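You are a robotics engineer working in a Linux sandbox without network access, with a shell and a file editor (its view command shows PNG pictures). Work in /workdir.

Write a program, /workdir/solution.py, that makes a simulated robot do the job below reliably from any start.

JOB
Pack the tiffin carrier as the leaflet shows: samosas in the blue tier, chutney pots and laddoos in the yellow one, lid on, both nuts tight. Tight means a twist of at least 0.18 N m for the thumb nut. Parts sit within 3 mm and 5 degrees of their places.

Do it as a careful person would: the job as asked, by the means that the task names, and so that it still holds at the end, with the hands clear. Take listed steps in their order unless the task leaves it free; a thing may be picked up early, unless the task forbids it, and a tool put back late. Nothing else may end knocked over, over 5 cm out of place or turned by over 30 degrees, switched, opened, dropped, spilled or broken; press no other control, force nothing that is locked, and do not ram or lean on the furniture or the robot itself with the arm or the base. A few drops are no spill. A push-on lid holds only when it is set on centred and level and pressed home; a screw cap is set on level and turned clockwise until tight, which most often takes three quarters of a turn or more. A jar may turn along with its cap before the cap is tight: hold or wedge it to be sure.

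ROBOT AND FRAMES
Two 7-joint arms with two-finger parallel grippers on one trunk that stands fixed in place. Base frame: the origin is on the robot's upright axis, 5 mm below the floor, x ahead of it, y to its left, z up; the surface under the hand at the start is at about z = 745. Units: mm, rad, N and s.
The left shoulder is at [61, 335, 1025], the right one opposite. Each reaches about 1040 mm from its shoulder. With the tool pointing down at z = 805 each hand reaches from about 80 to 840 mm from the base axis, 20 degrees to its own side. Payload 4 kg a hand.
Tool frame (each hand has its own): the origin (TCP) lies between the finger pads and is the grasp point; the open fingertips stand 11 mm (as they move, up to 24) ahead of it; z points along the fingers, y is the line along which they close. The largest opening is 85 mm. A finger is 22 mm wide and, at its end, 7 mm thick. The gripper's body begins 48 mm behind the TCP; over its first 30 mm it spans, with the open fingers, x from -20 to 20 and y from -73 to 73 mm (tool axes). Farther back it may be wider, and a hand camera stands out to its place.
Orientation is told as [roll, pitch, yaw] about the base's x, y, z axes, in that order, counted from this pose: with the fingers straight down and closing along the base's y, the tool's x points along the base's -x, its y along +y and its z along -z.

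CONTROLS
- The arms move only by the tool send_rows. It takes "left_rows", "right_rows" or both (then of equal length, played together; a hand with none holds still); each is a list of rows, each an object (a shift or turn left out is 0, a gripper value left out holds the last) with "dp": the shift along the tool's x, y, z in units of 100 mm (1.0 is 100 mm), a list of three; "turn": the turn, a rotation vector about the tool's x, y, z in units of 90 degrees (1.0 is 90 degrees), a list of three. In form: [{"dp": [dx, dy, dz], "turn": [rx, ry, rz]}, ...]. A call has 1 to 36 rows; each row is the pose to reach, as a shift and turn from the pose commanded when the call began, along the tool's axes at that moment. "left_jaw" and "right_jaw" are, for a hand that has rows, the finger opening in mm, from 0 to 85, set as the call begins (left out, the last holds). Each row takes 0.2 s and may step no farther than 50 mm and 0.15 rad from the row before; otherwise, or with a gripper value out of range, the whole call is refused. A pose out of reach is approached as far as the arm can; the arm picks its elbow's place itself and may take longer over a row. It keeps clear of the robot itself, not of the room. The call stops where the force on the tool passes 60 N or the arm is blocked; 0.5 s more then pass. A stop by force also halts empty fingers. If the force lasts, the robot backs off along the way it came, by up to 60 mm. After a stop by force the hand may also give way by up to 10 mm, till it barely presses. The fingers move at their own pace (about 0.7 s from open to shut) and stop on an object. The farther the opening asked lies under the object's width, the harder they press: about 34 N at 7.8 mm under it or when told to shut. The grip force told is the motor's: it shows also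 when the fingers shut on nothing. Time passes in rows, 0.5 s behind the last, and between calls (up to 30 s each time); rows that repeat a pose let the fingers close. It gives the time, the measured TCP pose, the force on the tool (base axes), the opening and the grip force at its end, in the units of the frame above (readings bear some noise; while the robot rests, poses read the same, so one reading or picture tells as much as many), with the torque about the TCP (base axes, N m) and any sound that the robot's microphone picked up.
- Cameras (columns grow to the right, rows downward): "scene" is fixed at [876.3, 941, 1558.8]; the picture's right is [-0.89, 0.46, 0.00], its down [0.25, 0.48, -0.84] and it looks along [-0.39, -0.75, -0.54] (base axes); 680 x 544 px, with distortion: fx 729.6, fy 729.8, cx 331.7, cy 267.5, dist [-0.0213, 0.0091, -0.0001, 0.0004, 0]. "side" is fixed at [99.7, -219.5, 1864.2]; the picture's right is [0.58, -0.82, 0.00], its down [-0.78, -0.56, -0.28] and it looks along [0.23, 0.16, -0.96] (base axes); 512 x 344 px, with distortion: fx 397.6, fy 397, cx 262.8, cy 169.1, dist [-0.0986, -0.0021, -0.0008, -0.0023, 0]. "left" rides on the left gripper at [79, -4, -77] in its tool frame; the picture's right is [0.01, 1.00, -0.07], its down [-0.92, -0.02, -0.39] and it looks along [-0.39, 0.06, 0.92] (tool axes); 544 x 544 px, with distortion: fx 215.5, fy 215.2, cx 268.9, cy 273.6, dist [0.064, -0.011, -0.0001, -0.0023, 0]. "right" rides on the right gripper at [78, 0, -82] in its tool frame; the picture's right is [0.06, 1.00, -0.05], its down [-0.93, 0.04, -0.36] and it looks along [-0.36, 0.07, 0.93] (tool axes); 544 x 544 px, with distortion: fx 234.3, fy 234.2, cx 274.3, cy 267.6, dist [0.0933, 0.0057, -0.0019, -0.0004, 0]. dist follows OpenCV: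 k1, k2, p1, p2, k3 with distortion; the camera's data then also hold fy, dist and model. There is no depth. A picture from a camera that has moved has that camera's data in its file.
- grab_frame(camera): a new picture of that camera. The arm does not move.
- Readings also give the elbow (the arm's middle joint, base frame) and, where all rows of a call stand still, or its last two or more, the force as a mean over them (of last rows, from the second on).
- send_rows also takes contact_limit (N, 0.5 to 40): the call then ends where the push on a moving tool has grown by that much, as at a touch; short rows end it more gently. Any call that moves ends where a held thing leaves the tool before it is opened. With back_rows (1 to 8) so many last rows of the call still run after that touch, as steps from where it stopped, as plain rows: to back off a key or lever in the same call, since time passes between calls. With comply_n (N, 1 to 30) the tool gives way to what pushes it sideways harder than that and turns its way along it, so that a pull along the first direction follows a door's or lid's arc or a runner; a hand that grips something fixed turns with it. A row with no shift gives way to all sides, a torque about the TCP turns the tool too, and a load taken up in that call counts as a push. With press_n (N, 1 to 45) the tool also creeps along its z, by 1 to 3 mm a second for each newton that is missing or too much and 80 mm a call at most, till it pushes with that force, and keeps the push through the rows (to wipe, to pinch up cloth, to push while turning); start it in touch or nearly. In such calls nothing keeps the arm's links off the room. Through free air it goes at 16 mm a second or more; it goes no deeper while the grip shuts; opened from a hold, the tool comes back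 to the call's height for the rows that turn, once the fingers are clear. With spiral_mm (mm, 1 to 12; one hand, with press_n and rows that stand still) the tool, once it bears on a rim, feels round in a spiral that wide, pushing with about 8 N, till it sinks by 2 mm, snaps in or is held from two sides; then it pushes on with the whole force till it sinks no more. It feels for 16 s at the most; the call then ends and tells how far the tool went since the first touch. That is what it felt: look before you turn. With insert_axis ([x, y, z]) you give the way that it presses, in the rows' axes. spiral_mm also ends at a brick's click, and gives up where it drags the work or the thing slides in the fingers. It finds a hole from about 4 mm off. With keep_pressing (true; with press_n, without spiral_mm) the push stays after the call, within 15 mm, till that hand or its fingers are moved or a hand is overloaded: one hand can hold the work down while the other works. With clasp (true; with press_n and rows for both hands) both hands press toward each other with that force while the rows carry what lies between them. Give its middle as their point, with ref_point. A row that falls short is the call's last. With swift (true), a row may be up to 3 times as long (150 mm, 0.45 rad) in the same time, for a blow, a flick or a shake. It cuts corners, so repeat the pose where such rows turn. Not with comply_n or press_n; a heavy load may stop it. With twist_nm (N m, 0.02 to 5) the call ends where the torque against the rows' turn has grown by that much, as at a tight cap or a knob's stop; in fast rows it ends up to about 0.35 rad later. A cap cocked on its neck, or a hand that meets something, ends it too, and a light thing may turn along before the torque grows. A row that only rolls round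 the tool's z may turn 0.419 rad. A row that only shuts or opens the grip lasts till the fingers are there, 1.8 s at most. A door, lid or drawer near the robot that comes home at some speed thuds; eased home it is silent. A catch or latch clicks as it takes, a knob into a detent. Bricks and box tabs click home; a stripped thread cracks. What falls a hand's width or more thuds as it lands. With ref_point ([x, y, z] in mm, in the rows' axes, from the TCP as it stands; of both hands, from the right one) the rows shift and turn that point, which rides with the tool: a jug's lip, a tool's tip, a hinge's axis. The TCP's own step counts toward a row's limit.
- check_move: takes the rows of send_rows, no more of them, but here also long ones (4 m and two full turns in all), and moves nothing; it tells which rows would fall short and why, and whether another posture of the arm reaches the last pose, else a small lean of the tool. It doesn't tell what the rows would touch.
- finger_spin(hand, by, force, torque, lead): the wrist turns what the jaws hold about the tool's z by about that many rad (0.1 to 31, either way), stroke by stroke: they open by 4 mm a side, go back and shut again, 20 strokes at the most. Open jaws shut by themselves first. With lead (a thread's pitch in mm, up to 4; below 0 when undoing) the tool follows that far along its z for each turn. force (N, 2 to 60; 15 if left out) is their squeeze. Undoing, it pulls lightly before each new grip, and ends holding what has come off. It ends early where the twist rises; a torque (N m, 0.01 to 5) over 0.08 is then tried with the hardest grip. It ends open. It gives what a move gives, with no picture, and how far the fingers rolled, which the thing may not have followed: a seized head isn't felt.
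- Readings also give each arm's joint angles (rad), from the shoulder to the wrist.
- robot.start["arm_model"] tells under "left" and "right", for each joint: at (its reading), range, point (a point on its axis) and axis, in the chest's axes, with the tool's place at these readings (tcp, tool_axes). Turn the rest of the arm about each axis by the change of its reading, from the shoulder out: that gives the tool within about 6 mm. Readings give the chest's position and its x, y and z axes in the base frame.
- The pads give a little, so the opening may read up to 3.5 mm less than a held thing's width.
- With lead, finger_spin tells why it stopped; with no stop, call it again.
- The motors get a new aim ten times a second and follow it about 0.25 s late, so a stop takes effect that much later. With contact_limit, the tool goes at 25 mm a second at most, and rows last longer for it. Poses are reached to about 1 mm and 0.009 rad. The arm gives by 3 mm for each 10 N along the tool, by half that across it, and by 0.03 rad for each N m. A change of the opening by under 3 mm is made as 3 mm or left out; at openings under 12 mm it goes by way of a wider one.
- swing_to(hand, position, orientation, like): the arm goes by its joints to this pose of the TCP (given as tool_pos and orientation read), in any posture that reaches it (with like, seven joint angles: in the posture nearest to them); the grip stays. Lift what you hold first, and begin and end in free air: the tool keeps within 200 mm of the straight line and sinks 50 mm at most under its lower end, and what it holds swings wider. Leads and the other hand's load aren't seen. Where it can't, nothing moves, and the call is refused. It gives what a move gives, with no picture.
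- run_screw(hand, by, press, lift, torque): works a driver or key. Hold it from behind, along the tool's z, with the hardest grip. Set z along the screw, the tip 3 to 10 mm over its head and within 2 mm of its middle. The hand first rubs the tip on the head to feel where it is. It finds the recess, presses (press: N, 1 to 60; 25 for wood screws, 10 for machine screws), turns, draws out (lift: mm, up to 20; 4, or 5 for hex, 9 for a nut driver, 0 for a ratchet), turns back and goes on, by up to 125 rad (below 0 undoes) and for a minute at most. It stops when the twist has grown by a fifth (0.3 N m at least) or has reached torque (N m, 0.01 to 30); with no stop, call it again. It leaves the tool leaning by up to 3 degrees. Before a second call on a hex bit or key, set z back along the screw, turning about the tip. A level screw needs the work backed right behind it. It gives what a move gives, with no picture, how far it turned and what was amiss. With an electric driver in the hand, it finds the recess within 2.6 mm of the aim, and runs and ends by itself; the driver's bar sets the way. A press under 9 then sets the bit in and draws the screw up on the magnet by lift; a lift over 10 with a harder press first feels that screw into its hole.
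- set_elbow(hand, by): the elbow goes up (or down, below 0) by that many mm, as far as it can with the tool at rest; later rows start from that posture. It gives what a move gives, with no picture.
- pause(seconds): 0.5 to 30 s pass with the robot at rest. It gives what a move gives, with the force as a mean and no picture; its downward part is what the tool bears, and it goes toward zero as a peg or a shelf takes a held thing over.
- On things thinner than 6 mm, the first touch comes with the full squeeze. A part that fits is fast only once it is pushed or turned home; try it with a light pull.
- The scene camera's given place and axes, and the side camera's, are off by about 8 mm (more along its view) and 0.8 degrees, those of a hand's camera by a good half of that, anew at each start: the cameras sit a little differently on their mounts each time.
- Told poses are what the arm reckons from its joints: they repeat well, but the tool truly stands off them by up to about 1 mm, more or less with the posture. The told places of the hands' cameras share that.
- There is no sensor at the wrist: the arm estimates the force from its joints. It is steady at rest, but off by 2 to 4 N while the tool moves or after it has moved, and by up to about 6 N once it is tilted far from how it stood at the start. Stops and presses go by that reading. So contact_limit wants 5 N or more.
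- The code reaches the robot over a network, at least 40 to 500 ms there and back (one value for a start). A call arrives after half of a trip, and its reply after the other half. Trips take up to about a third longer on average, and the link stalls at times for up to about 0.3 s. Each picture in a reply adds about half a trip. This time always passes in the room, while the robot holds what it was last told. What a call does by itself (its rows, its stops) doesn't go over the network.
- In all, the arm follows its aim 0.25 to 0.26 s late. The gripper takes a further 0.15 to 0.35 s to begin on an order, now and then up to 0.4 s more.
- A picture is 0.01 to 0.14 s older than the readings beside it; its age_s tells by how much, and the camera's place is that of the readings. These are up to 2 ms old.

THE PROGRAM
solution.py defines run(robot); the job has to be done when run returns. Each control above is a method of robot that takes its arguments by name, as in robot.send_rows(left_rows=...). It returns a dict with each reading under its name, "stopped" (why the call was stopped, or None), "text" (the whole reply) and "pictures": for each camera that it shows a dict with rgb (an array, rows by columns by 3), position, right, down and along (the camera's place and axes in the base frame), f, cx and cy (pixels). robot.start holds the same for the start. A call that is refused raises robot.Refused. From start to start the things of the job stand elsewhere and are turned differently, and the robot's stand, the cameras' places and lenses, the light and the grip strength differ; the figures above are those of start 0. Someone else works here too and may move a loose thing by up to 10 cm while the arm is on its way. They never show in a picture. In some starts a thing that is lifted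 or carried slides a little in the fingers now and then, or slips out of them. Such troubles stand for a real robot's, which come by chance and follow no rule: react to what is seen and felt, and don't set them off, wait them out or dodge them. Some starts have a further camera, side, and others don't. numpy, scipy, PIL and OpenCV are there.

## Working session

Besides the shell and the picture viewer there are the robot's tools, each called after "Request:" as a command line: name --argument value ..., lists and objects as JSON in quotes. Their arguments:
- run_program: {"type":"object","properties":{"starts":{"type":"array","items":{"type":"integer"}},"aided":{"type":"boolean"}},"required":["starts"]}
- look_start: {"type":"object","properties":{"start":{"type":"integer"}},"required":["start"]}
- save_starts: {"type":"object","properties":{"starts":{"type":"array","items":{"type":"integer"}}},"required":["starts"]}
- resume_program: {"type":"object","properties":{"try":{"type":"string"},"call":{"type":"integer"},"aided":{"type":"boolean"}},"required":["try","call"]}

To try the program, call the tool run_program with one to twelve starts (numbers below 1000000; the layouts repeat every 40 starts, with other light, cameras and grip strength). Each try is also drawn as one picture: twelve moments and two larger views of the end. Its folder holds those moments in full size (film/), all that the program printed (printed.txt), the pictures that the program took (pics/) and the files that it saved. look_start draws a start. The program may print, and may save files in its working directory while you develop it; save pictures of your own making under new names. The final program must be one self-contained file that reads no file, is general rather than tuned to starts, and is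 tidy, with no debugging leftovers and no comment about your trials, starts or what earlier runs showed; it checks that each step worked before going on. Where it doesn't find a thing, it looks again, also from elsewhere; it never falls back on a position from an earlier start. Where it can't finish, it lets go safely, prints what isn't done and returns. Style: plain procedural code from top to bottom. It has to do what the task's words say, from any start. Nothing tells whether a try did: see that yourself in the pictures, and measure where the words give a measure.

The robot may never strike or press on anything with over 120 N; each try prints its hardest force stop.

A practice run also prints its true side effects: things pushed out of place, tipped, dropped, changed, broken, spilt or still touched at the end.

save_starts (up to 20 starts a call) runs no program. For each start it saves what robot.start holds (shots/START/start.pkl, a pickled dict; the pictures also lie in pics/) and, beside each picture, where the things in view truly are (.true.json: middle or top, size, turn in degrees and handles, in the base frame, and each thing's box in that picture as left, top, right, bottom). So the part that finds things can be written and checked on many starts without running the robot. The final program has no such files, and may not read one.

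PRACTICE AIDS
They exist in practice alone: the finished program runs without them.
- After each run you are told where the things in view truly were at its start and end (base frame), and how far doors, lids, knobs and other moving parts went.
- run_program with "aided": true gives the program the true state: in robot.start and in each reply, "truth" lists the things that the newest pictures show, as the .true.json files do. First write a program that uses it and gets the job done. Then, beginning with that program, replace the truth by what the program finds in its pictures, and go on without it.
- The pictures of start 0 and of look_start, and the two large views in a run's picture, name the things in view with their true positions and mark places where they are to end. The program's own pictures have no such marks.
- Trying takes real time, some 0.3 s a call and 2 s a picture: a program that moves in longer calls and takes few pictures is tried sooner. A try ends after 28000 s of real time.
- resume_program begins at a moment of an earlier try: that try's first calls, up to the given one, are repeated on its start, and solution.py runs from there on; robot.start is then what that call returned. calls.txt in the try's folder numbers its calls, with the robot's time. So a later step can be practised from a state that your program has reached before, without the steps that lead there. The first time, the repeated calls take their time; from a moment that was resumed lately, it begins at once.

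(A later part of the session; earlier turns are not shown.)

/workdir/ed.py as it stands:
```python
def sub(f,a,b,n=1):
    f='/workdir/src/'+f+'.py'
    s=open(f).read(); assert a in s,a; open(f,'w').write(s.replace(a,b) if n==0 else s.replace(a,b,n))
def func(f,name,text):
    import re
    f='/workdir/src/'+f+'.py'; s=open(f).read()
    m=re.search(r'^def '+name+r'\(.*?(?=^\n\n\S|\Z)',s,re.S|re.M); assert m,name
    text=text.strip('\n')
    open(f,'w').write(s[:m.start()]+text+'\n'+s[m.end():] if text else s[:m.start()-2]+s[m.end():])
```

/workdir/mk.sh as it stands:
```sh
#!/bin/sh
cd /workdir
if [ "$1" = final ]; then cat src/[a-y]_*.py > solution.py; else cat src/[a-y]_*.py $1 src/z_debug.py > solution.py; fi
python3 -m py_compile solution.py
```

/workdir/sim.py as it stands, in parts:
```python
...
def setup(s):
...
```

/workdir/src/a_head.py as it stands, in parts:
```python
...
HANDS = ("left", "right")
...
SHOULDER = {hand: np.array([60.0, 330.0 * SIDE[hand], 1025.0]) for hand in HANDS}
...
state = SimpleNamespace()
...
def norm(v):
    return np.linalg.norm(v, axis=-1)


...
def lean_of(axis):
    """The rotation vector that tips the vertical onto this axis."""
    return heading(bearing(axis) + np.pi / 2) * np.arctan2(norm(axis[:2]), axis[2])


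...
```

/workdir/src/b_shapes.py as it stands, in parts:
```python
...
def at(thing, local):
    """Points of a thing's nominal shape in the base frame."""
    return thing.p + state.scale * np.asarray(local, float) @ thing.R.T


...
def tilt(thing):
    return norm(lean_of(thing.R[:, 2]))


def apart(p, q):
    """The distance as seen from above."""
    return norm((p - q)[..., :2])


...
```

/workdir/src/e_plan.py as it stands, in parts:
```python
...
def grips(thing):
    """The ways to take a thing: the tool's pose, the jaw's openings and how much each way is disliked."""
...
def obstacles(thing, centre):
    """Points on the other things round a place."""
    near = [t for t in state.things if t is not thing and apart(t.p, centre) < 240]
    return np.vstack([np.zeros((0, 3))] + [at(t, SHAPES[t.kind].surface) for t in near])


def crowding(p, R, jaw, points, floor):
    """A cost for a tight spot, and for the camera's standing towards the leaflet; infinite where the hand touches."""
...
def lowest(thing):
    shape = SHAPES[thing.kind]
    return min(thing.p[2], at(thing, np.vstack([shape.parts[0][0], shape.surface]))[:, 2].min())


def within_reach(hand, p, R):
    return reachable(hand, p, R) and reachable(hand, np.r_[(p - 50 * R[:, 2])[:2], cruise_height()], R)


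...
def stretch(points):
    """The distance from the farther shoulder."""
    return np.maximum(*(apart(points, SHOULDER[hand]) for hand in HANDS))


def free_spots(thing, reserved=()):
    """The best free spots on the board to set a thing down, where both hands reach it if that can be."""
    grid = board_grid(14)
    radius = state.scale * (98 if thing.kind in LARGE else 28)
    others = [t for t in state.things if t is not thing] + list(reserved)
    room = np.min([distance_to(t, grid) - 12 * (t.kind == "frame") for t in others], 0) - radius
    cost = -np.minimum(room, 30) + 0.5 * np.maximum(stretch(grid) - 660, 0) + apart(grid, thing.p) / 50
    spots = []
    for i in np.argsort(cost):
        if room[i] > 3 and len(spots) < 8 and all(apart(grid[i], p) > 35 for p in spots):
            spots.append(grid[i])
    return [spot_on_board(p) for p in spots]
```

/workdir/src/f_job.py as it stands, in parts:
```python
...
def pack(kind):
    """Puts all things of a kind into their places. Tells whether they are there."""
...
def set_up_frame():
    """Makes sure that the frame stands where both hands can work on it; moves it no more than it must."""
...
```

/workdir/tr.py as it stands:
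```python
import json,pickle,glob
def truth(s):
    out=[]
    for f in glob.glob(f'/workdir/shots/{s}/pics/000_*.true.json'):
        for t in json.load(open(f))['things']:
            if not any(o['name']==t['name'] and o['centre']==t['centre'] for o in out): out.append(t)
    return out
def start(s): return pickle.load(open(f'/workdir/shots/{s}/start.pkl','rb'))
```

```bash
cd /workdir; python3 - <<'E'
from ed import *
sub('e_plan','''    cost = -np.minimum(room, 30) + 0.5 * np.maximum(stretch(grid) - 660, 0) + apart(grid, thing.p) / 50
''','''    cramped = np.maximum(290 - np.minimum(*(apart(grid, SHOULDER[hand]) for hand in HANDS)), 0)
    cost = -np.minimum(room, 30) + 0.5 * np.maximum(stretch(grid) - 660, 0) + cramped + apart(grid, thing.p) / 50
''')
E
python3 sim.py | cut -c1-250 | grep -E '^(9|10|1|17) '; python3 - <<'E'
import sys; sys.path.insert(0,'/workdir')
from sim import *
for s in (9,10):
    setup(s); print([(t.kind,t.p[:2].round()) for t in state.things])
E
```

```text
1 True 1s *sam:r14 *fra:r16[-65  57] blu:r17 sam:r25 sam:r15 sam:r12 sam:r18 yel:l23 pot:l15 pot:l14 lad:l10 lad:l12 lid:r17 *nut:r67/0.4 nut:r16 *nut:r35/0.2 nut:r17
9 True 0s blu:r7 sam:r9 sam:r16 sam:r8 *sam:r31/0.4 sam:r13 yel:r13 pot:r11 pot:r13 lad:l14 *lad:l29/0.4 lad:l9 lid:l11 *nut:r54/0.4 nut:r8 nut:r13
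10 False 1s *sam:r21 *fra:r17[-138   63] blu:r14 sam:l103 sam:r30 sam:r16 *sam:r47/0.2 *sam:r32/0.2 *sam:r33/0.2 *sam:r32/0.2 *sam:r32/0.2 *sam:r32/0.2 *sam:r32/0.2 *sam:r32/0.2 *sam:r32/0.2 *sam:r33/0.2 *sam:r32/0.2 *sam:r32/0.2 *sam:r32/0.2 *sam:r3
17 True 1s *sam:r13 *fra:r16[-134   54] blu:r17 sam:r321 sam:r28 sam:r25 sam:r17 yel:r13 pot:l17 pot:l13 *lad:r38/0.2 lad:r16 lad:l18 lid:l17 nut:r19 *nut:r32/0.2 nut:r17
[('frame', array([ 421., -118.])), ('blue', array([ 289., -413.])), ('yellow', array([ 556., -421.])), ('samosa', array([301., -50.])), ('samosa', array([555.,   1.])), ('samosa', array([ 242., -133.])), ('samosa', array([ 264., -219.])), ('pot', array([296.,  86.])), ('laddoo', array([341., 249.])), ('pot', array([261.,  13.])), ('laddoo', array([268., 282.])), ('lid', array([489., 203.])), ('nut', array([ 551., -251.])), ('nut', array([ 370., -237.]))]
[('frame', array([729., -93.])), ('blue', array([ 584., -344.])), ('yellow', array([ 830., -414.])), ('samosa', array([642.,  81.])), ('samosa', array([591., -11.])), ('samosa', array([ 801., -290.])), ('samosa', array([ 572., -189.])), ('pot', array([688., 312.])), ('laddoo', array([699., 162.])), ('pot', array([638., 194.])), ('laddoo', array([644., 140.])), ('lid', array([814., 154.])), ('nut', array([567., 192.])), ('nut', array([ 755., -211.]))]
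```

```bash
cd /workdir; python3 - <<'E'
import sys; sys.path.insert(0,'/workdir')
from sim import *
setup(10); set_up_frame(); pack('blue'); pack('samosa')
for t in state.things: print(t.kind,t.p.round(),t.packed, np.degrees(tilt(t)))
t=[t for t in state.things if t.kind=='samosa' and not t.packed][0]
print([at(p.anchor,p.local) for p in free_spots(t)])
for g in grips(t): print(g.p.round(),[within_reach(h,g.p,g.R) for h in HANDS],crowding(g.p,g.R,g.take,obstacles(t,t.p),lowest(t)),norm(lean_of(-g.R[:,2])))
E
```

```text
frame [591. -30. 752.] True 0.0
blue [591. -30. 760.] True 0.0
yellow [ 830. -414.  752.] False 0.0
samosa [622. -61. 764.] True 0.0
samosa [560. -61. 764.] True 0.0
samosa [735.  10. 752.] False 1.387313952142479e-06
samosa [622.   1. 764.] True 0.0
pot [688. 312. 742.] False 0.0
laddoo [699. 162. 752.] False 0.0
pot [638. 194. 752.] False 0.0
laddoo [644. 140. 752.] False 0.0
lid [814. 154. 752.] False 0.0
nut [567. 192. 752.] False 0.0
nut [ 755. -211.  752.] False 0.0
[array([583., 130., 752.]), array([735.,  10., 752.]), array([ 591., -206.,  752.]), array([687.,  74., 752.]), array([647.,  82., 752.]), array([711.,  42., 752.]), array([743., -30., 752.]), array([ 631., -190.,  752.])]
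[741.   8. 780.] [False, False] 18.252517499541117 2.42131962237413e-08
[742.  11. 780.] [False, False] 12.615408258291327 0.19999988874971686
[739.   5. 780.] [False, False] 30.773304825274945 0.1999998791652624
[743.  15. 779.] [False, False] 12.872886275450542 0.3999997891984096
[738.   2. 779.] [False, np.True_] 79.59250079014585 0.3999997832726383
[741.   8. 780.] [False, False] 18.252517499541117 2.42131962237413e-08
[739.   5. 780.] [False, False] 30.773304825274945 0.1999998791652624
[742.  11. 780.] [False, False] 12.615408258291327 0.19999988874971683
[738.   2. 779.] [False, np.True_] 79.59250079014585 0.3999997832726383
[743.  15. 779.] [False, False] 11.738096266934253 0.3999997891984096
[734.  16. 780.] [False, False] 0.0 2.42131962237413e-08
[730.  15. 780.] [np.True_, np.True_] 0.0 0.1999998679674123
[737.  16. 780.] [False, False] 0.0 0.19999990878847895
[727.  14. 779.] [np.True_, np.True_] 26.818027198648426 0.39999978175935624
[740.  17. 779.] [False, False] 0.0 0.39999980699773596
[734.  16. 780.] [False, False] 0.0 2.42131962237413e-08
[737.  16. 780.] [False, False] 0.0 0.19999990878847895
[730.  15. 780.] [np.True_, np.True_] 0.0 0.19999986796741226
[740.  17. 779.] [False, False] 0.0 0.39999980699773596
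[727.  14. 779.] [np.True_, np.True_] 0.0 0.39999978175935624
[731.   6. 780.] [False, False] 63.265439009293964 2.42131962237413e-08
[733.   4. 780.] [False, False] 27.38162246409178 0.19999977494657276
[728.   9. 780.] [np.True_, False] inf 0.19999974370993417
[735.   1. 779.] [False, False] 17.902621912967405 0.3999995663095414
[726.  11. 779.] [np.True_, False] inf 0.3999995469969017
[731.   6. 780.] [False, False] 63.26543900929368 2.42131962237413e-08
[728.   9. 780.] [np.False_, False] inf 0.1999997437099341
[733.   4. 780.] [False, False] 27.381622464091834 0.19999977494657262
[726.  11. 779.] [np.False_, False] inf 0.3999995469969015
[735.   1. 779.] [False, False] 17.902621912967437 0.3999995663095412
```

```bash
cd /workdir; python3 - <<'E'
from ed import *
sub('e_plan','''    cramped = np.maximum(290 - np.minimum(*(apart(grid, SHOULDER[hand]) for hand in HANDS)), 0)
    cost = -np.minimum(room, 30) + 0.5 * np.maximum(stretch(grid) - 660, 0) + cramped + apart(grid, thing.p) / 50
''','''    nearest = np.minimum(*(apart(grid, SHOULDER[hand]) for hand in HANDS))
    cost = -np.minimum(room, 30) + 0.3 * np.maximum(stretch(grid) - 660, 0) + apart(grid, thing.p) / 50
''')
sub('e_plan','if room[i] > 3 and len(spots) < 8','if room[i] > 3 and 270 < nearest[i] < 680 and len(spots) < 8')
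E
python3 sim.py | cut -c1-250 | grep -E '^(9|10|1|17) |False'; ./mk.sh
```

```text
1 True 1s *sam:r15 *fra:r16[-65  57] blu:r17 sam:r25 sam:r15 sam:r12 sam:r18 yel:l23 pot:l15 pot:l14 lad:l10 lad:l12 lid:r17 *nut:r67/0.4 nut:r16 *nut:r35/0.2 nut:r17
9 True 0s blu:r7 sam:r9 sam:r16 sam:r8 *sam:r32/0.4 sam:r12 yel:r13 pot:r11 pot:r13 lad:l14 *lad:l30/0.4 lad:l7 lid:l12 *nut:r54/0.4 nut:r8 nut:r13
10 True 1s *sam:r20 *fra:r17[-138   63] blu:r14 sam:l103 sam:r30 sam:r16 *sam:r47/0.2 sam:r14 yel:r91/0.2W pot:l34 pot:l20 lad:l16 lad:l18 lid:l39/0.3 nut:l14 *nut:r39/0.2 nut:r14
17 True 1s *sam:r13 *fra:r16[-134   54] blu:r17 sam:r321 sam:r28 sam:r25 sam:r17 yel:r13 pot:l17 pot:l13 *lad:r38/0.2 lad:r16 lad:l18 lid:l17 nut:r19 *nut:r32/0.2 nut:r16
```

Request:
run_program --starts '[0,1]' --aided true

```text
start 0: the program ran to its end; ended at 298 s after 175 calls; force stops 0; side effects: none; picture: runs/013_start0/film.png
truly, at the start (base frame, mm): tiffin frame middle [513.0, -122.0, 806.0], turned -82.0 degrees; blue tier middle [537.0, -426.0, 772.0], turned -41.0 degrees; yellow tier middle [366.0, -422.0, 772.0], turned 84.0 degrees; samosa middle [333.0, 4.0, 763.0], turned -77.0 degrees; samosa middle [344.0, -71.0, 763.0], turned -90.0 degrees; samosa middle [323.0, 114.0, 763.0], turned -137.0 degrees; samosa middle [339.0, -248.0, 763.0], turned -57.0 degrees; chutney pot middle [416.0, 216.0, 768.0], turned 120.0 degrees; laddoo middle [334.0, 292.0, 760.0], turned -80.0 degrees; chutney pot middle [316.0, 178.0, 768.0], turned -73.0 degrees; laddoo middle [611.0, -20.0, 768.0], turned 145.0 degrees; tiffin lid middle [548.0, 97.0, 772.0], turned -47.0 degrees; thumb nut middle [411.0, -9.0, 760.0], turned 142.0 degrees; thumb nut middle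 [371.0, -181.0, 760.0], turned -52.0 degrees; grey pastry board middle [461.0, -151.0, 749.0], turned -89.0 degrees; tiffin carrier leaflet middle [795.0, -168.0, 889.0], turned -90.0 degrees
truly, at the end (base frame, mm): tiffin frame middle [510.0, -123.0, 806.0], turned -83.0 degrees; blue tier middle [510.0, -123.0, 780.0], turned -83.0 degrees; yellow tier middle [365.0, -422.0, 772.0], turned 84.0 degrees; samosa middle [529.0, -91.0, 774.0], turned 86.0 degrees; samosa middle [488.0, -158.0, 774.0], turned -99.0 degrees; samosa middle [472.0, -94.0, 774.0], turned 53.0 degrees; samosa middle [542.0, -144.0, 774.0], turned -7.0 degrees; chutney pot middle [416.0, 216.0, 768.0], turned 120.0 degrees; laddoo middle [334.0, 292.0, 760.0], turned -80.0 degrees; chutney pot middle [316.0, 178.0, 768.0], turned -73.0 degrees; laddoo middle [611.0, -20.0, 768.0], turned 145.0 degrees; tiffin lid middle [548.0, 97.0, 772.0], turned -47.0 degrees; thumb nut middle [411.0, -9.0, 760.0], turned 142.0 degrees; thumb nut middle [371.0, -181.0, 760.0], turned -52.0 degrees; grey pastry board middle [461.0, -151.0, 749.0], turned -89.0 degrees
not done samosa
cpu 23 {'settle': 5, 'look_round': 1, 'pick_up!': 1, 'pack!': 1}

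start 1: the program ran to its end; ended at 468 s after 274 calls; force stops 0; side effects: none; picture: runs/013_start1/film.png
truly, at the start (base frame, mm): tiffin frame middle [645.0, -99.0, 811.0], turned -85.0 degrees; blue tier middle [700.0, -450.0, 777.0], turned -176.0 degrees; yellow tier middle [670.0, 224.0, 777.0], turned -4.0 degrees; samosa middle [466.0, 78.0, 767.0], turned -121.0 degrees; samosa middle [487.0, -37.0, 767.0], turned -140.0 degrees; samosa middle [471.0, -124.0, 767.0], turned 28.0 degrees; samosa middle [470.0, -216.0, 767.0], turned -141.0 degrees; chutney pot middle [554.0, 135.0, 772.0], turned -83.0 degrees; laddoo middle [526.0, 326.0, 765.0], turned 171.0 degrees; chutney pot middle [431.0, 180.0, 772.0], turned -36.0 degrees; laddoo middle [428.0, 276.0, 772.0], turned -144.0 degrees; tiffin lid middle [478.0, -338.0, 776.0], turned -159.0 degrees; thumb nut middle [527.0, 48.0, 763.0], turned 72.0 degrees; thumb nut middle [751.0, -81.0, 763.0], turned -89.0 degrees; grey pastry board middle [591.0, -88.0, 752.0], turned -90.0 degrees
truly, at the end (base frame, mm): tiffin frame middle [592.0, -30.0, 811.0], turned -86.0 degrees; blue tier middle [593.0, -30.0, 785.0], turned 94.0 degrees; yellow tier middle [670.0, 224.0, 777.0], turned -4.0 degrees; samosa middle [625.0, 10.0, 779.0], turned -38.0 degrees; samosa middle [561.0, -72.0, 779.0], turned 139.0 degrees; samosa middle [621.0, -59.0, 779.0], turned 106.0 degrees; samosa middle [567.0, 1.0, 779.0], turned -71.0 degrees; chutney pot middle [554.0, 135.0, 772.0], turned -83.0 degrees; laddoo middle [526.0, 326.0, 765.0], turned 171.0 degrees; chutney pot middle [431.0, 180.0, 772.0], turned -36.0 degrees; laddoo middle [428.0, 276.0, 772.0], turned -144.0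 degrees; tiffin lid middle [478.0, -338.0, 776.0], turned -159.0 degrees; thumb nut middle [527.0, 48.0, 763.0], turned 72.0 degrees; thumb nut middle [751.0, -81.0, 763.0], turned -89.0 degrees
not done samosa
cpu 27 {'unwind': 1, 'set_down': 2, 'settle': 5, 'pick_up!': 3, 'look_round': 2, 'put_into_carrier!': 1, 'pack!': 1}
```

```bash
cd /workdir; cut -c1-230 runs/013_start0/log.txt
```

```text
8 8 p3   . l {'left_jaw': 50.0} [469.6, 40.2, 1069.7] F [0.6, -1.1, 0.9] T 0.19 w 50.4 0.0 
27 40 p12   . r {'right_jaw': 50.0} [469.2, -39.8, 1069.8] F [2.5, -0.4, -0.8] T 0.15 w 50.4 0.1 
38 58 p18 first_look = None scale 1.000 board 751.4
blue[ 537.2 -426.1  751.7] y138.5 t0.0 s0.80 E[ 0.2 -0.1 -0.4 -0.5  0. ]
yellow[ 365.7 -421.6  751.4] y84.0 t0.0 s0.80 E[-0.3  0.4 -0.7 -0.   0. ]
lid[548.   97.1 750.9] y132.7 t0.0 s0.85 E[-0.   0.1 -1.7 -0.3  0. ]
frame[ 512.9 -121.5  751.7] y97.8 t0.0 s0.78 E[-0.1  0.5 -1.5 -0.2  0. ]
nut[ 371.5 -180.5  751.4] y7.3 t0.0 s0.97 E[ 0.5  0.5 -1.6  0.   0. ]
samosa[338.6 -70.6 751.8] y119.5 t0.0 s0.94 E[ 0.2  0.4 -0.9 -0.5  0. ]
nut[411.6  -9.3 751.2] y2.5 t0.0 s0.94 E[ 0.6 -0.3 -1.8  0.   0. ]
laddoo[334.  291.5 743.7] y-0.9 t0.0 s0.94 E[-0.  -0.5 -0.9  0.   0. ]
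samosa[327.2   2.1 751.7] y13.0 t0.0 s0.94 E[-0.3 -0.6 -1.  -0.   0. ]
samosa[319.  117.9 751.7] y73.0 t0.0 s0.93 E[-0.2 -0.3 -1.  -0.   0. ]
samosa[ 334.7 -251.   751.8] y32.9 t0.0 s0.93 E[ 0.5  0.1 -0.8 -0.1  0. ]
laddoo[611.1 -20.3 751.2] y0.9 t0.0 s0.90 E[ 0.1 -0.3 -1.4  0.   0. ]
pot[316.  177.9 751.1] y-0.9 t0.0 s0.79 E[ 0.  -0.1 -1.2  0.   0. ]
pot[416.3 215.7 750.9] y-1.2 t0.0 s0.76 E[ 0.3 -0.3 -1.4  0.   0. ]
38 58 p18 >pack blue
38 58 p18   plan blue[ 537.2 -426.1  751.7] y138.5 t0.0 s0.80 E[ 0.2 -0.1 -0.4 -0.5  0. ] [1] = way(right c13 cross lean0.00 to frame[ 512.9 -121.5  758.9]) 
42 81 p20     locate frame[ 513.2 -121.4  751.4] y97.6 t0.0 s0.78P E[ 0.2  0.6 -1.8 -0.4  0. ] [2] = True 
42 81 p20   locate_carrier [2] = True frame[ 513.2 -121.4  751.4] y97.6 t0.0 s0.78P E[ 0.2  0.6 -1.8 -0.4  0. ]
42 81 p20   >pick_up blue[ 537.2 -426.1  751.7] y138.5 t0.0 s0.80 E[ 0.2 -0.1 -0.4 -0.5  0. ] way(right c13 cross lean0.00 to frame[ 513.2 -121.4  758.6])
48 87 p23     locate blue[ 537.4 -426.   751.7] y138.6 t0.0 s0.84 E[ 0.4 -0.  -0.4 -0.4  0. ] [3] = True 
50 88 p23     . r {'contact_limit': 6} [537.2, -426.3, 781.5] F [1.9, -0.7, 2.1] T 0.09 w 35.1 0.1 
51 91 p23     . r {'right_jaw': 0.0} [537.2, -426.3, 781.8] F [1.9, -0.9, 1.5] T 0.13 w 25.5 33.8 
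52 95 p23   pick_up = True 
52 95 p23   >put_into_carrier way(right c13 cross lean0.00 to frame[ 513.2 -121.4  758.6])
54 98 p24     fit_in_hand right [1] = None blue[ 435.6 -223.4  888.8] y98.1 t0.3 s0.84 E[ 0.7 -0.4 -0.4  0.1  0. ] in[-0.5  0.3 29.9]
55 100 p24     >feel_in way(right c13 cross lean0.00 to frame[ 513.2 -121.4  758.6]) [ 513.2 -121.   788.5]  70.16569831999487
59 106 p24       settle right [ 513.2 -121.   862.7]  86.0 = None e[ 0.  -0.1 -0.5] [-1.7  0.6 -0.5]
60 106 p24       . r {'contact_limit': 5} [513.8, -121.2, 853.9] F [0.2, -1.1, -2.1] T 0.17 w 25.5 33.7 
61 109 p24       . r {'contact_limit': 9} [513.3, -121.2, 792.8] F [0.6, -1.3, -0.9] T 0.12 w 25.5 33.3 
62 114 p24       . r {'contact_limit': 6} [513.9, -120.9, 789.3] F [0.9, -2.4, 4.5] T 0.06 w 25.5 34.0 
62 116 p24     feel_in = True 
63 116 p24     . r {'right_jaw': 34.5} [513.9, -120.8, 789.3] F [0.6, -2.3, 0.9] T 0.04 w 35.1 0.2 
64 120 p24   put_into_carrier = True 
68 124 p26     locate blue[ 514.1 -121.   759.4] y97.4 t0.0 s0.83 E[ 0.1  0.  -0.8  0.4  0. ] [2] = True 
68 124 p26       locate blue[ 514.1 -121.   759.3] y97.4 t0.0 s0.83P E[ 0.1  0.  -0.8  0.4  0. ] [2] = True 
68 124 p26     locate_carrier [2] = True frame[ 513.4 -121.5  751.5] y97.5 t0.0 s0.78P E[ 0.4 -0.5 -1.8  0.5  0. ]
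68 124 p26   inspect right blue = None [-0.8  0.2  0.7]P
68 124 p26 pack = True 
68 124 p26 >pack samosa
68 124 p26   plan samosa[338.6 -70.6 751.8] y119.5 t0.0 s0.94 E[ 0.2  0.4 -0.9 -0.5  0. ] [4] = way(right c10 samosa lean0.00 to blue[ 488.3 -154.4  763.4]) 
68 124 p26   >pick_up samosa[338.6 -70.6 751.8] y119.5 t0.0 s0.94 E[ 0.2  0.4 -0.9 -0.5  0. ] way(right c10 samosa lean0.00 to blue[ 488.3 -154.4  763.4])
72 129 p28     locate samosa[338.8 -70.6 751.5] y119.5 t0.0 s0.95 E[ 0.4  0.4 -1.2 -0.5  0. ] [2] = True 
74 130 p28     . r {'contact_limit': 6} [344.4, -70.9, 778.9] F [1.0, -0.1, 1.2] T 0.03 w 57.9 0.1 
75 133 p28     . r {'right_jaw': 41.9} [344.4, -70.9, 779.2] F [1.0, -0.1, 2.0] T 0.04 w 43.5 4.1 
76 136 p28   pick_up = True 
76 136 p28   >put_into_carrier way(right c10 samosa lean0.00 to blue[ 488.3 -154.4  763.4])
80 141 p30     fit_in_hand right [2] = None samosa[ 441.8 -170.4  890.8] y112.7 t0.2 s0.92 E[ 0.4 -0.1 -1.8 -0.3  0. ] in[-0.1 -4.7 27.9]
80 141 p30       locate blue[ 514.2 -121.1  759.1] y97.4 t0.0 s0.84P E[ 0.2 -0.1 -1.   0.4  0. ] [2] = True 
80 141 p30     locate_carrier [2] = True frame[ 513.8 -120.9  751.8] y97.1 t0.0 s0.78P E[ 0.8  0.1 -1.4  0.1  0. ]
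86 152 p30     settle right [ 493.2 -155.   808.8]  20 = None e[ 0.  -0.2  0.6] [-3.2 -1.6  4.4]
87 152 p30     . r {'contact_limit': 5} [493.2, -155.1, 799.1] F [1.3, -0.3, 1.4] T 0.22 w 43.5 4.4 stopped in row 9 (right hand): the force on the tool changed by as much as was asked; the commanded pose now lies on the row's lin
88 154 p30     . r {'right_jaw': 49.9} [493.2, -155.1, 799.1] F [1.5, -0.2, 1.1] T 0.23 w 50.4 0.1 
89 157 p30   put_into_carrier = True 
93 161 p32       locate blue[ 514.3 -121.   759.3] y97.4 t0.0 s0.83P E[ 0.3 -0.  -0.8  0.4  0. ] [2] = True 
93 161 p32     locate_carrier [2] = True frame[ 513.8 -121.   752. ] y97.3 t0.0 s0.78P E[ 0.8 -0.  -1.3  0.3  0. ]
93 161 p32     locate samosa[ 488.8 -154.7  762.8] y112.6 t0.0 s0.93 E[ 0.4  0.6 -0.9 -0.4  0. ] [2] = True 
93 161 p32   inspect right samosa = None [ 0.   0.4 -0.6]P
93 161 p32   plan samosa[ 334.7 -251.   751.8] y32.9 t0.0 s0.93 E[ 0.5  0.1 -0.8 -0.1  0. ] [3] = way(right c8 samosa lean0.00 to blue[ 547.7 -146.8  763.4]) 
93 161 p32   >pick_up samosa[ 334.7 -251.   751.8] y32.9 t0.0 s0.93 E[ 0.5  0.1 -0.8 -0.1  0. ] way(right c8 samosa lean0.00 to blue[ 547.7 -146.8  763.4])
97 166 p34     locate samosa[ 334.9 -251.3  751.2] y32.9 t0.0 s0.94 E[ 0.6 -0.2 -1.4 -0.1  0. ] [2] = True 
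99 167 p34     . r {'contact_limit': 6} [329.8, -248.8, 779.2] F [0.5, -0.1, 1.7] T 0.21 w 58.5 0.0 
100 170 p34     . r {'right_jaw': 41.9} [329.8, -248.9, 779.5] F [0.4, -0.1, 2.1] T 0.2 w 44.1 3.5 
101 173 p34   pick_up = True 
101 173 p34   >put_into_carrier way(right c8 samosa lean0.00 to blue[ 547.7 -146.8  763.4])
105 178 p36     fit_in_hand right [2] = None samosa[ 486.6 -196.3  891.2] y82.3 t0.2 s0.95 E[ 0.4 -0.7 -1.4  0.3  0. ] in[-0.1  6.1 28.2]
105 178 p36       locate blue[ 514.1 -120.9  759. ] y97.5 t0.0 s0.82P E[ 0.1  0.1 -1.1  0.5  0. ] [2] = True 
105 178 p36     locate_carrier [2] = True frame[ 513.6 -121.2  751.4] y97.6 t0.0 s0.78P E[ 0.6 -0.2 -1.8  0.6  0. ]
107 182 p36     settle right [ 541.8 -148.9  808.6]  20 = None e[-0.2  0.4 -0.7] [ 2.6 -1.1  1.9]
108 182 p36     . r {'contact_limit': 5} [541.5, -148.8, 799.3] F [1.6, -0.7, 1.4] T 0.18 w 44.1 3.6 
109 185 p36     . r {'right_jaw': 49.9} [541.4, -148.8, 799.3] F [1.3, -0.8, 1.5] T 0.18 w 50.4 0.0 
110 188 p36   put_into_carrier = True 
114 192 p38       locate blue[ 514.  -121.   759.2] y97.4 t0.0 s0.80P E[ 0.  -0.  -1.   0.4  0. ] [2] = True 
114 192 p38     locate_carrier [2] = True frame[ 513.5 -121.1  751.8] y97.5 t0.0 s0.78P E[ 0.5 -0.1 -1.4  0.5  0. ]
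114 192 p38     locate samosa[ 486.6 -155.   762.4] y110.9 t0.0 s0.94 E[ 0.1  0.1 -1.3 -0.1  0. ] [2] = True 
114 192 p38     locate samosa[ 546.4 -145.9  762.5] y84.1 t0.0 s0.93 E[-0.  -0.3 -1.2  0.1  0. ] [2] = True 
114 192 p38   inspect right samosa = None [ 1.5 -1.  -0.9]P [-1.4  0.  -0.8]P
114 192 p38   plan samosa[327.2   2.1 751.7] y13.0 t0.0 s0.94 E[-0.3 -0.6 -1.  -0.   0. ] [2] = way(right c12 samosa lean0.00 to blue[539.8 -87.6 763.3]) 
114 192 p38   >pick_up samosa[327.2   2.1 751.7] y13.0 t0.0 s0.94 E[-0.3 -0.6 -1.  -0.   0. ] way(right c12 samosa lean0.00 to blue[539.8 -87.6 763.3])
118 196 p40     locate samosa[327.2   2.2 751.2] y12.9 t0.0 s0.96 E[-0.3 -0.6 -1.4 -0.1  0. ] [2] = True 
120 197 p40     . r {'contact_limit': 6} [332.9, 3.4, 779.6] F [1.0, 0.0, 2.4] T 0.06 w 58.5 0.0 
121 200 p40     . r {'right_jaw': 41.9} [332.6, 3.4, 779.6] F [0.6, 0.3, 1.6] T 0.03 w 44.1 3.9 
122 204 p40   pick_up = True 
122 204 p40   >put_into_carrier way(right c12 samosa lean0.00 to blue[539.8 -87.6 763.3])
126 213 p42     fit_in_hand right [2] = None samosa[586.6 -71.9 890.8] y172.4 t0.2 s0.89 E[-0.   0.7 -1.9 -0.6  0. ] in[-0.3 -5.5 28.2]
126 213 p42       locate blue[ 513.9 -120.5  759.4] y97.5 t0.0 s0.82P E[-0.1  0.5 -0.7  0.5  0. ] [2] = True 
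126 213 p42     locate_carrier [2] = True frame[ 513.2 -120.5  751.5] y97.6 t0.0 s0.78P E[ 0.2  0.5 -1.7  0.6  0. ]
130 220 p42     settle right [534.1 -86.7 809. ]  20 = None e[ 0.4  0.2 -0.6] [ 0.  -0.  -0.4]
131 220 p42     . r {'contact_limit': 5} [533.6, -86.5, 799.3] F [1.2, 0.0, 1.0] T 0.11 w 44.1 3.8 
132 222 p42     . r {'right_jaw': 49.9} [533.7, -86.5, 799.3] F [1.1, 0.1, 1.1] T 0.11 w 50.4 0.1 
133 225 p42   put_into_carrier = True 
137 229 p44       locate blue[ 513.9 -120.3  759.3] y97.5 t0.0 s0.79P E[-0.1  0.7 -0.8 -0.5  0. ] [2] = True 
137 229 p44     locate_carrier [2] = True frame[ 513.5 -120.9  751.5] y97.6 t0.0 s0.78P E[ 0.5  0.1 -1.7 -0.4  0. ]
137 229 p44     locate samosa[ 486.6 -154.5  762.7] y111.0 t0.0 s0.91 E[ 0.2  0.6 -1.  -0.   0. ] [2] = True 
137 229 p44     locate samosa[539.  -87.  762.8] y173.9 t0.0 s0.93 E[ 0.4  0.6 -0.8 -0.1  0. ] [2] = True 
137 229 p44     locate samosa[ 546.4 -145.4  762.4] y84.1 t0.0 s0.93 E[ 1.   0.2 -1.3  0.1  0. ] [2] = True 
137 229 p44   inspect right samosa = None [ 1.6 -0.8 -0.7]P [-0.5  0.3 -0.5]P [-1.1 -0.2 -1. ]P
137 229 p44   plan samosa[319.  117.9 751.7] y73.0 t0.0 s0.93 E[-0.2 -0.3 -1.  -0.   0. ] [1] = way(right c14 samosa lean0.00 to blue[480.4 -94.6 763.4]) 
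137 229 p44   >pick_up samosa[319.  117.9 751.7] y73.0 t0.0 s0.93 E[-0.2 -0.3 -1.  -0.   0. ] way(right c14 samosa lean0.00 to blue[480.4 -94.6 763.4])
141 238 p46     locate samosa[319.2 118.2 751.6] y72.9 t0.0 s0.96 E[ 0.1  0.1 -1.1 -0.1  0. ] [2] = True 
143 239 p46     . r {'contact_limit': 6} [313.6, 117.0, 779.6] F [0.5, 0.2, 0.8] T 0.11 w 58.5 0.1 
144 242 p46     . r {'right_jaw': 41.9} [313.6, 117.0, 779.9] F [0.7, 0.3, 1.4] T 0.12 w 44.1 3.5 
145 245 p46   pick_up = True 
145 245 p46   >put_into_carrier way(right c14 samosa lean0.00 to blue[480.4 -94.6 763.4])
149 253 p48     fit_in_hand right [2] = None samosa[542.3 -44.4 891.2] y-97.1 t0.1 s0.93 E[ 0.8  1.  -1.4 -0.1  0. ] in[-0.6  5.1 28.3]
149 253 p48       locate blue[ 513.9 -120.1  759.4] y97.6 t0.0 s0.81P E[-0.1  0.9 -0.7 -0.4  0. ] [2] = True 
149 253 p48     locate_carrier [2] = True frame[ 513.6 -120.3  751.8] y97.5 t0.0 s0.78P E[ 0.6  0.7 -1.4 -0.5  0. ]
151 257 p48     settle right [485.4 -93.  809. ]  20 = None e[ 0.4 -0.1 -0.4] [ 2.6 -1.1  1.5]
152 257 p48     . r {'contact_limit': 5} [486.4, -92.9, 799.4] F [0.4, -1.0, 1.3] T 0.16 w 44.1 3.4 
153 260 p48     . r {'right_jaw': 49.9} [486.4, -92.9, 799.4] F [0.4, -1.1, 1.4] T 0.16 w 50.4 0.0 
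154 263 p48   put_into_carrier = True 
158 267 p50       locate blue[ 513.  -120.1  759.2] y97.5 t0.0 s0.79P E[ 0.  -0.1 -0.9  0.5  0. ] [2] = True 
158 267 p50     locate_carrier [2] = True frame[ 512.8 -120.4  751.9] y97.1 t0.0 s0.78P E[-0.2  0.6 -1.3 -0.9  0. ]
158 267 p50     locate samosa[ 485.6 -154.4  762.6] y111.0 t0.0 s0.95 E[ 0.2 -0.3 -1.1  0.   0. ] [2] = True 
158 267 p50     locate samosa[541.8 -85.9 761.8] y172.0 t0.0 s0.88 E[ 0.2 -0.1 -1.8 -0.   0. ] [2] = True 
158 267 p50     locate samosa[480.5 -93.7 762.7] y-97.5 t0.0 s0.93 E[ 1.  -0.3 -1.  -0.5  0. ] [2] = True 
158 267 p50     locate samosa[ 545.4 -145.1  762.1] y84.4 t0.0 s0.92 E[ 0.   0.5 -1.5  0.4  0. ] [2] = True 
158 267 p50   inspect right samosa = None [ 1.8 -0.8 -0.8]P [ 2.4 -2.1 -1.5]- [-0.4 -1.  -0.7]P [-1.2 -0.1 -1.2]P
158 267 p50   plan samosa[541.8 -85.9 761.8] y172.0 t0.0 s0.88 E[ 0.2 -0.1 -1.8 -0.   0. ] [1] = way(right c156 samosa lean0.00 to blue[538.7 -86.6 763.3]) 
158 267 p50   >pick_up samosa[541.8 -85.9 761.8] y172.0 t0.0 s0.88 E[ 0.2 -0.1 -1.8 -0.   0. ] way(right c156 samosa lean0.00 to blue[538.7 -86.6 763.3])
162 271 p52     locate samosa[541.6 -85.8 762.7] y171.7 t0.0 s0.88 E[ 0.  -0.  -1.  -0.3  0. ] [2] = True 
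164 272 p52     . r {'contact_limit': 6} [545.7, -81.5, 790.9] F [-0.5, -0.7, 0.8] T 0.11 w 58.5 0.0 
165 275 p52     . r {'right_jaw': 41.9} [546.0, -81.4, 791.2] F [0.5, -0.3, 0.7] T 0.18 w 45.3 8.3 
173 291 p55     look_round right [541.5 -85.2 751.4] = [3] 
173 291 p55     locate samosa[535.6 -90.9 762.3] y176.3 t0.0 s0.88 E[ 1.   0.5 -1.3  0.3  0. ] [3] = True 
173 291 p55   pick_up = False 
173 291 p55   plan samosa[535.6 -90.9 762.3] y176.3 t0.0 s0.88 E[ 1.   0.5 -1.3  0.3  0. ] [1] = None 
173 291 p55   plan samosa[535.6 -90.9 762.3] y176.3 t0.0 s0.88 E[ 1.   0.5 -1.3  0.3  0. ] [8] = None 
173 291 p55   plan samosa[535.6 -90.9 762.3] y176.3 t0.0 s0.88 E[ 1.   0.5 -1.3  0.3  0. ] [1] = None 
173 291 p55   plan samosa[535.6 -90.9 762.3] y176.3 t0.0 s0.88 E[ 1.   0.5 -1.3  0.3  0. ] [8] = None 
173 291 p55   plan samosa[535.6 -90.9 762.3] y176.3 t0.0 s0.88 E[ 1.   0.5 -1.3  0.3  0. ] [1] = None 
173 291 p55   plan samosa[535.6 -90.9 762.3] y176.3 t0.0 s0.88 E[ 1.   0.5 -1.3  0.3  0. ] [8] = None 
173 291 p55   plan samosa[535.6 -90.9 762.3] y176.3 t0.0 s0.88 E[ 1.   0.5 -1.3  0.3  0. ] [1] = None 
173 291 p55   plan samosa[535.6 -90.9 762.3] y176.3 t0.0 s0.88 E[ 1.   0.5 -1.3  0.3  0. ] [8] = None 
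173 291 p55   plan samosa[535.6 -90.9 762.3] y176.3 t0.0 s0.88 E[ 1.   0.5 -1.3  0.3  0. ] [1] = None 
173 291 p55   plan samosa[535.6 -90.9 762.3] y176.3 t0.0 s0.88 E[ 1.   0.5 -1.3  0.3  0. ] [8] = None 
173 291 p55   plan samosa[535.6 -90.9 762.3] y176.3 t0.0 s0.88 E[ 1.   0.5 -1.3  0.3  0. ] [1] = None 
173 291 p55   plan samosa[535.6 -90.9 762.3] y176.3 t0.0 s0.88 E[ 1.   0.5 -1.3  0.3  0. ] [8] = None 
173 291 p55   plan samosa[535.6 -90.9 762.3] y176.3 t0.0 s0.88 E[ 1.   0.5 -1.3  0.3  0. ] [1] = None 
173 291 p55   plan samosa[535.6 -90.9 762.3] y176.3 t0.0 s0.88 E[ 1.   0.5 -1.3  0.3  0. ] [8] = None 
173 291 p55   plan samosa[535.6 -90.9 762.3] y176.3 t0.0 s0.88 E[ 1.   0.5 -1.3  0.3  0. ] [1] = None 
173 291 p55   plan samosa[535.6 -90.9 762.3] y176.3 t0.0 s0.88 E[ 1.   0.5 -1.3  0.3  0. ] [8] = None 
173 291 p55   plan samosa[535.6 -90.9 762.3] y176.3 t0.0 s0.88 E[ 1.   0.5 -1.3  0.3  0. ] [1] = None 
173 291 p55   plan samosa[535.6 -90.9 762.3] y176.3 t0.0 s0.88 E[ 1.   0.5 -1.3  0.3  0. ] [8] = None 
173 291 p55   plan samosa[535.6 -90.9 762.3] y176.3 t0.0 s0.88 E[ 1.   0.5 -1.3  0.3  0. ] [1] = None 
173 291 p55   plan samosa[535.6 -90.9 762.3] y176.3 t0.0 s0.88 E[ 1.   0.5 -1.3  0.3  0. ] [8] = None 
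173 291 p55   plan samosa[535.6 -90.9 762.3] y176.3 t0.0 s0.88 E[ 1.   0.5 -1.3  0.3  0. ] [1] = None 
173 291 p55   plan samosa[535.6 -90.9 762.3] y176.3 t0.0 s0.88 E[ 1.   0.5 -1.3  0.3  0. ] [8] = None 
173 291 p55   plan samosa[535.6 -90.9 762.3] y176.3 t0.0 s0.88 E[ 1.   0.5 -1.3  0.3  0. ] [1] = None 
173 291 p55   plan samosa[535.6 -90.9 762.3] y176.3 t0.0 s0.88 E[ 1.   0.5 -1.3  0.3  0. ] [8] = None 
173 291 p55   plan samosa[535.6 -90.9 762.3] y176.3 t0.0 s0.88 E[ 1.   0.5 -1.3  0.3  0. ] [1] = None 
173 291 p55   plan samosa[535.6 -90.9 762.3] y176.3 t0.0 s0.88 E[ 1.   0.5 -1.3  0.3  0. ] [8] = None 
173 291 p55   plan samosa[535.6 -90.9 762.3] y176.3 t0.0 s0.88 E[ 1.   0.5 -1.3  0.3  0. ] [1] = None 
173 291 p55   plan samosa[535.6 -90.9 762.3] y176.3 t0.0 s0.88 E[ 1.   0.5 -1.3  0.3  0. ] [8] = None 
173 291 p55   plan samosa[535.6 -90.9 762.3] y176.3 t0.0 s0.88 E[ 1.   0.5 -1.3  0.3  0. ] [1] = None 
173 291 p55   plan samosa[535.6 -90.9 762.3] y176.3 t0.0 s0.88 E[ 1.   0.5 -1.3  0.3  0. ] [8] = None 
173 291 p55   plan samosa[535.6 -90.9 762.3] y176.3 t0.0 s0.88 E[ 1.   0.5 -1.3  0.3  0. ] [1] = None 
173 291 p55   plan samosa[535.6 -90.9 762.3] y176.3 t0.0 s0.88 E[ 1.   0.5 -1.3  0.3  0. ] [8] = None 
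173 291 p55   plan samosa[535.6 -90.9 762.3] y176.3 t0.0 s0.88 E[ 1.   0.5 -1.3  0.3  0. ] [1] = None 
173 291 p55   plan samosa[535.6 -90.9 762.3] y176.3 t0.0 s0.88 E[ 1.   0.5 -1.3  0.3  0. ] [8] = None 
173 291 p55   plan samosa[535.6 -90.9 762.3] y176.3 t0.0 s0.88 E[ 1.   0.5 -1.3  0.3  0. ] [1] = None 
173 291 p55   plan samosa[535.6 -90.9 762.3] y176.3 t0.0 s0.88 E[ 1.   0.5 -1.3  0.3  0. ] [8] = None 
173 291 p55   plan samosa[535.6 -90.9 762.3] y176.3 t0.0 s0.88 E[ 1.   0.5 -1.3  0.3  0. ] [1] = None 
173 291 p55   plan samosa[535.6 -90.9 762.3] y176.3 t0.0 s0.88 E[ 1.   0.5 -1.3  0.3  0. ] [8] = None 
173 291 p55 pack = False 
```

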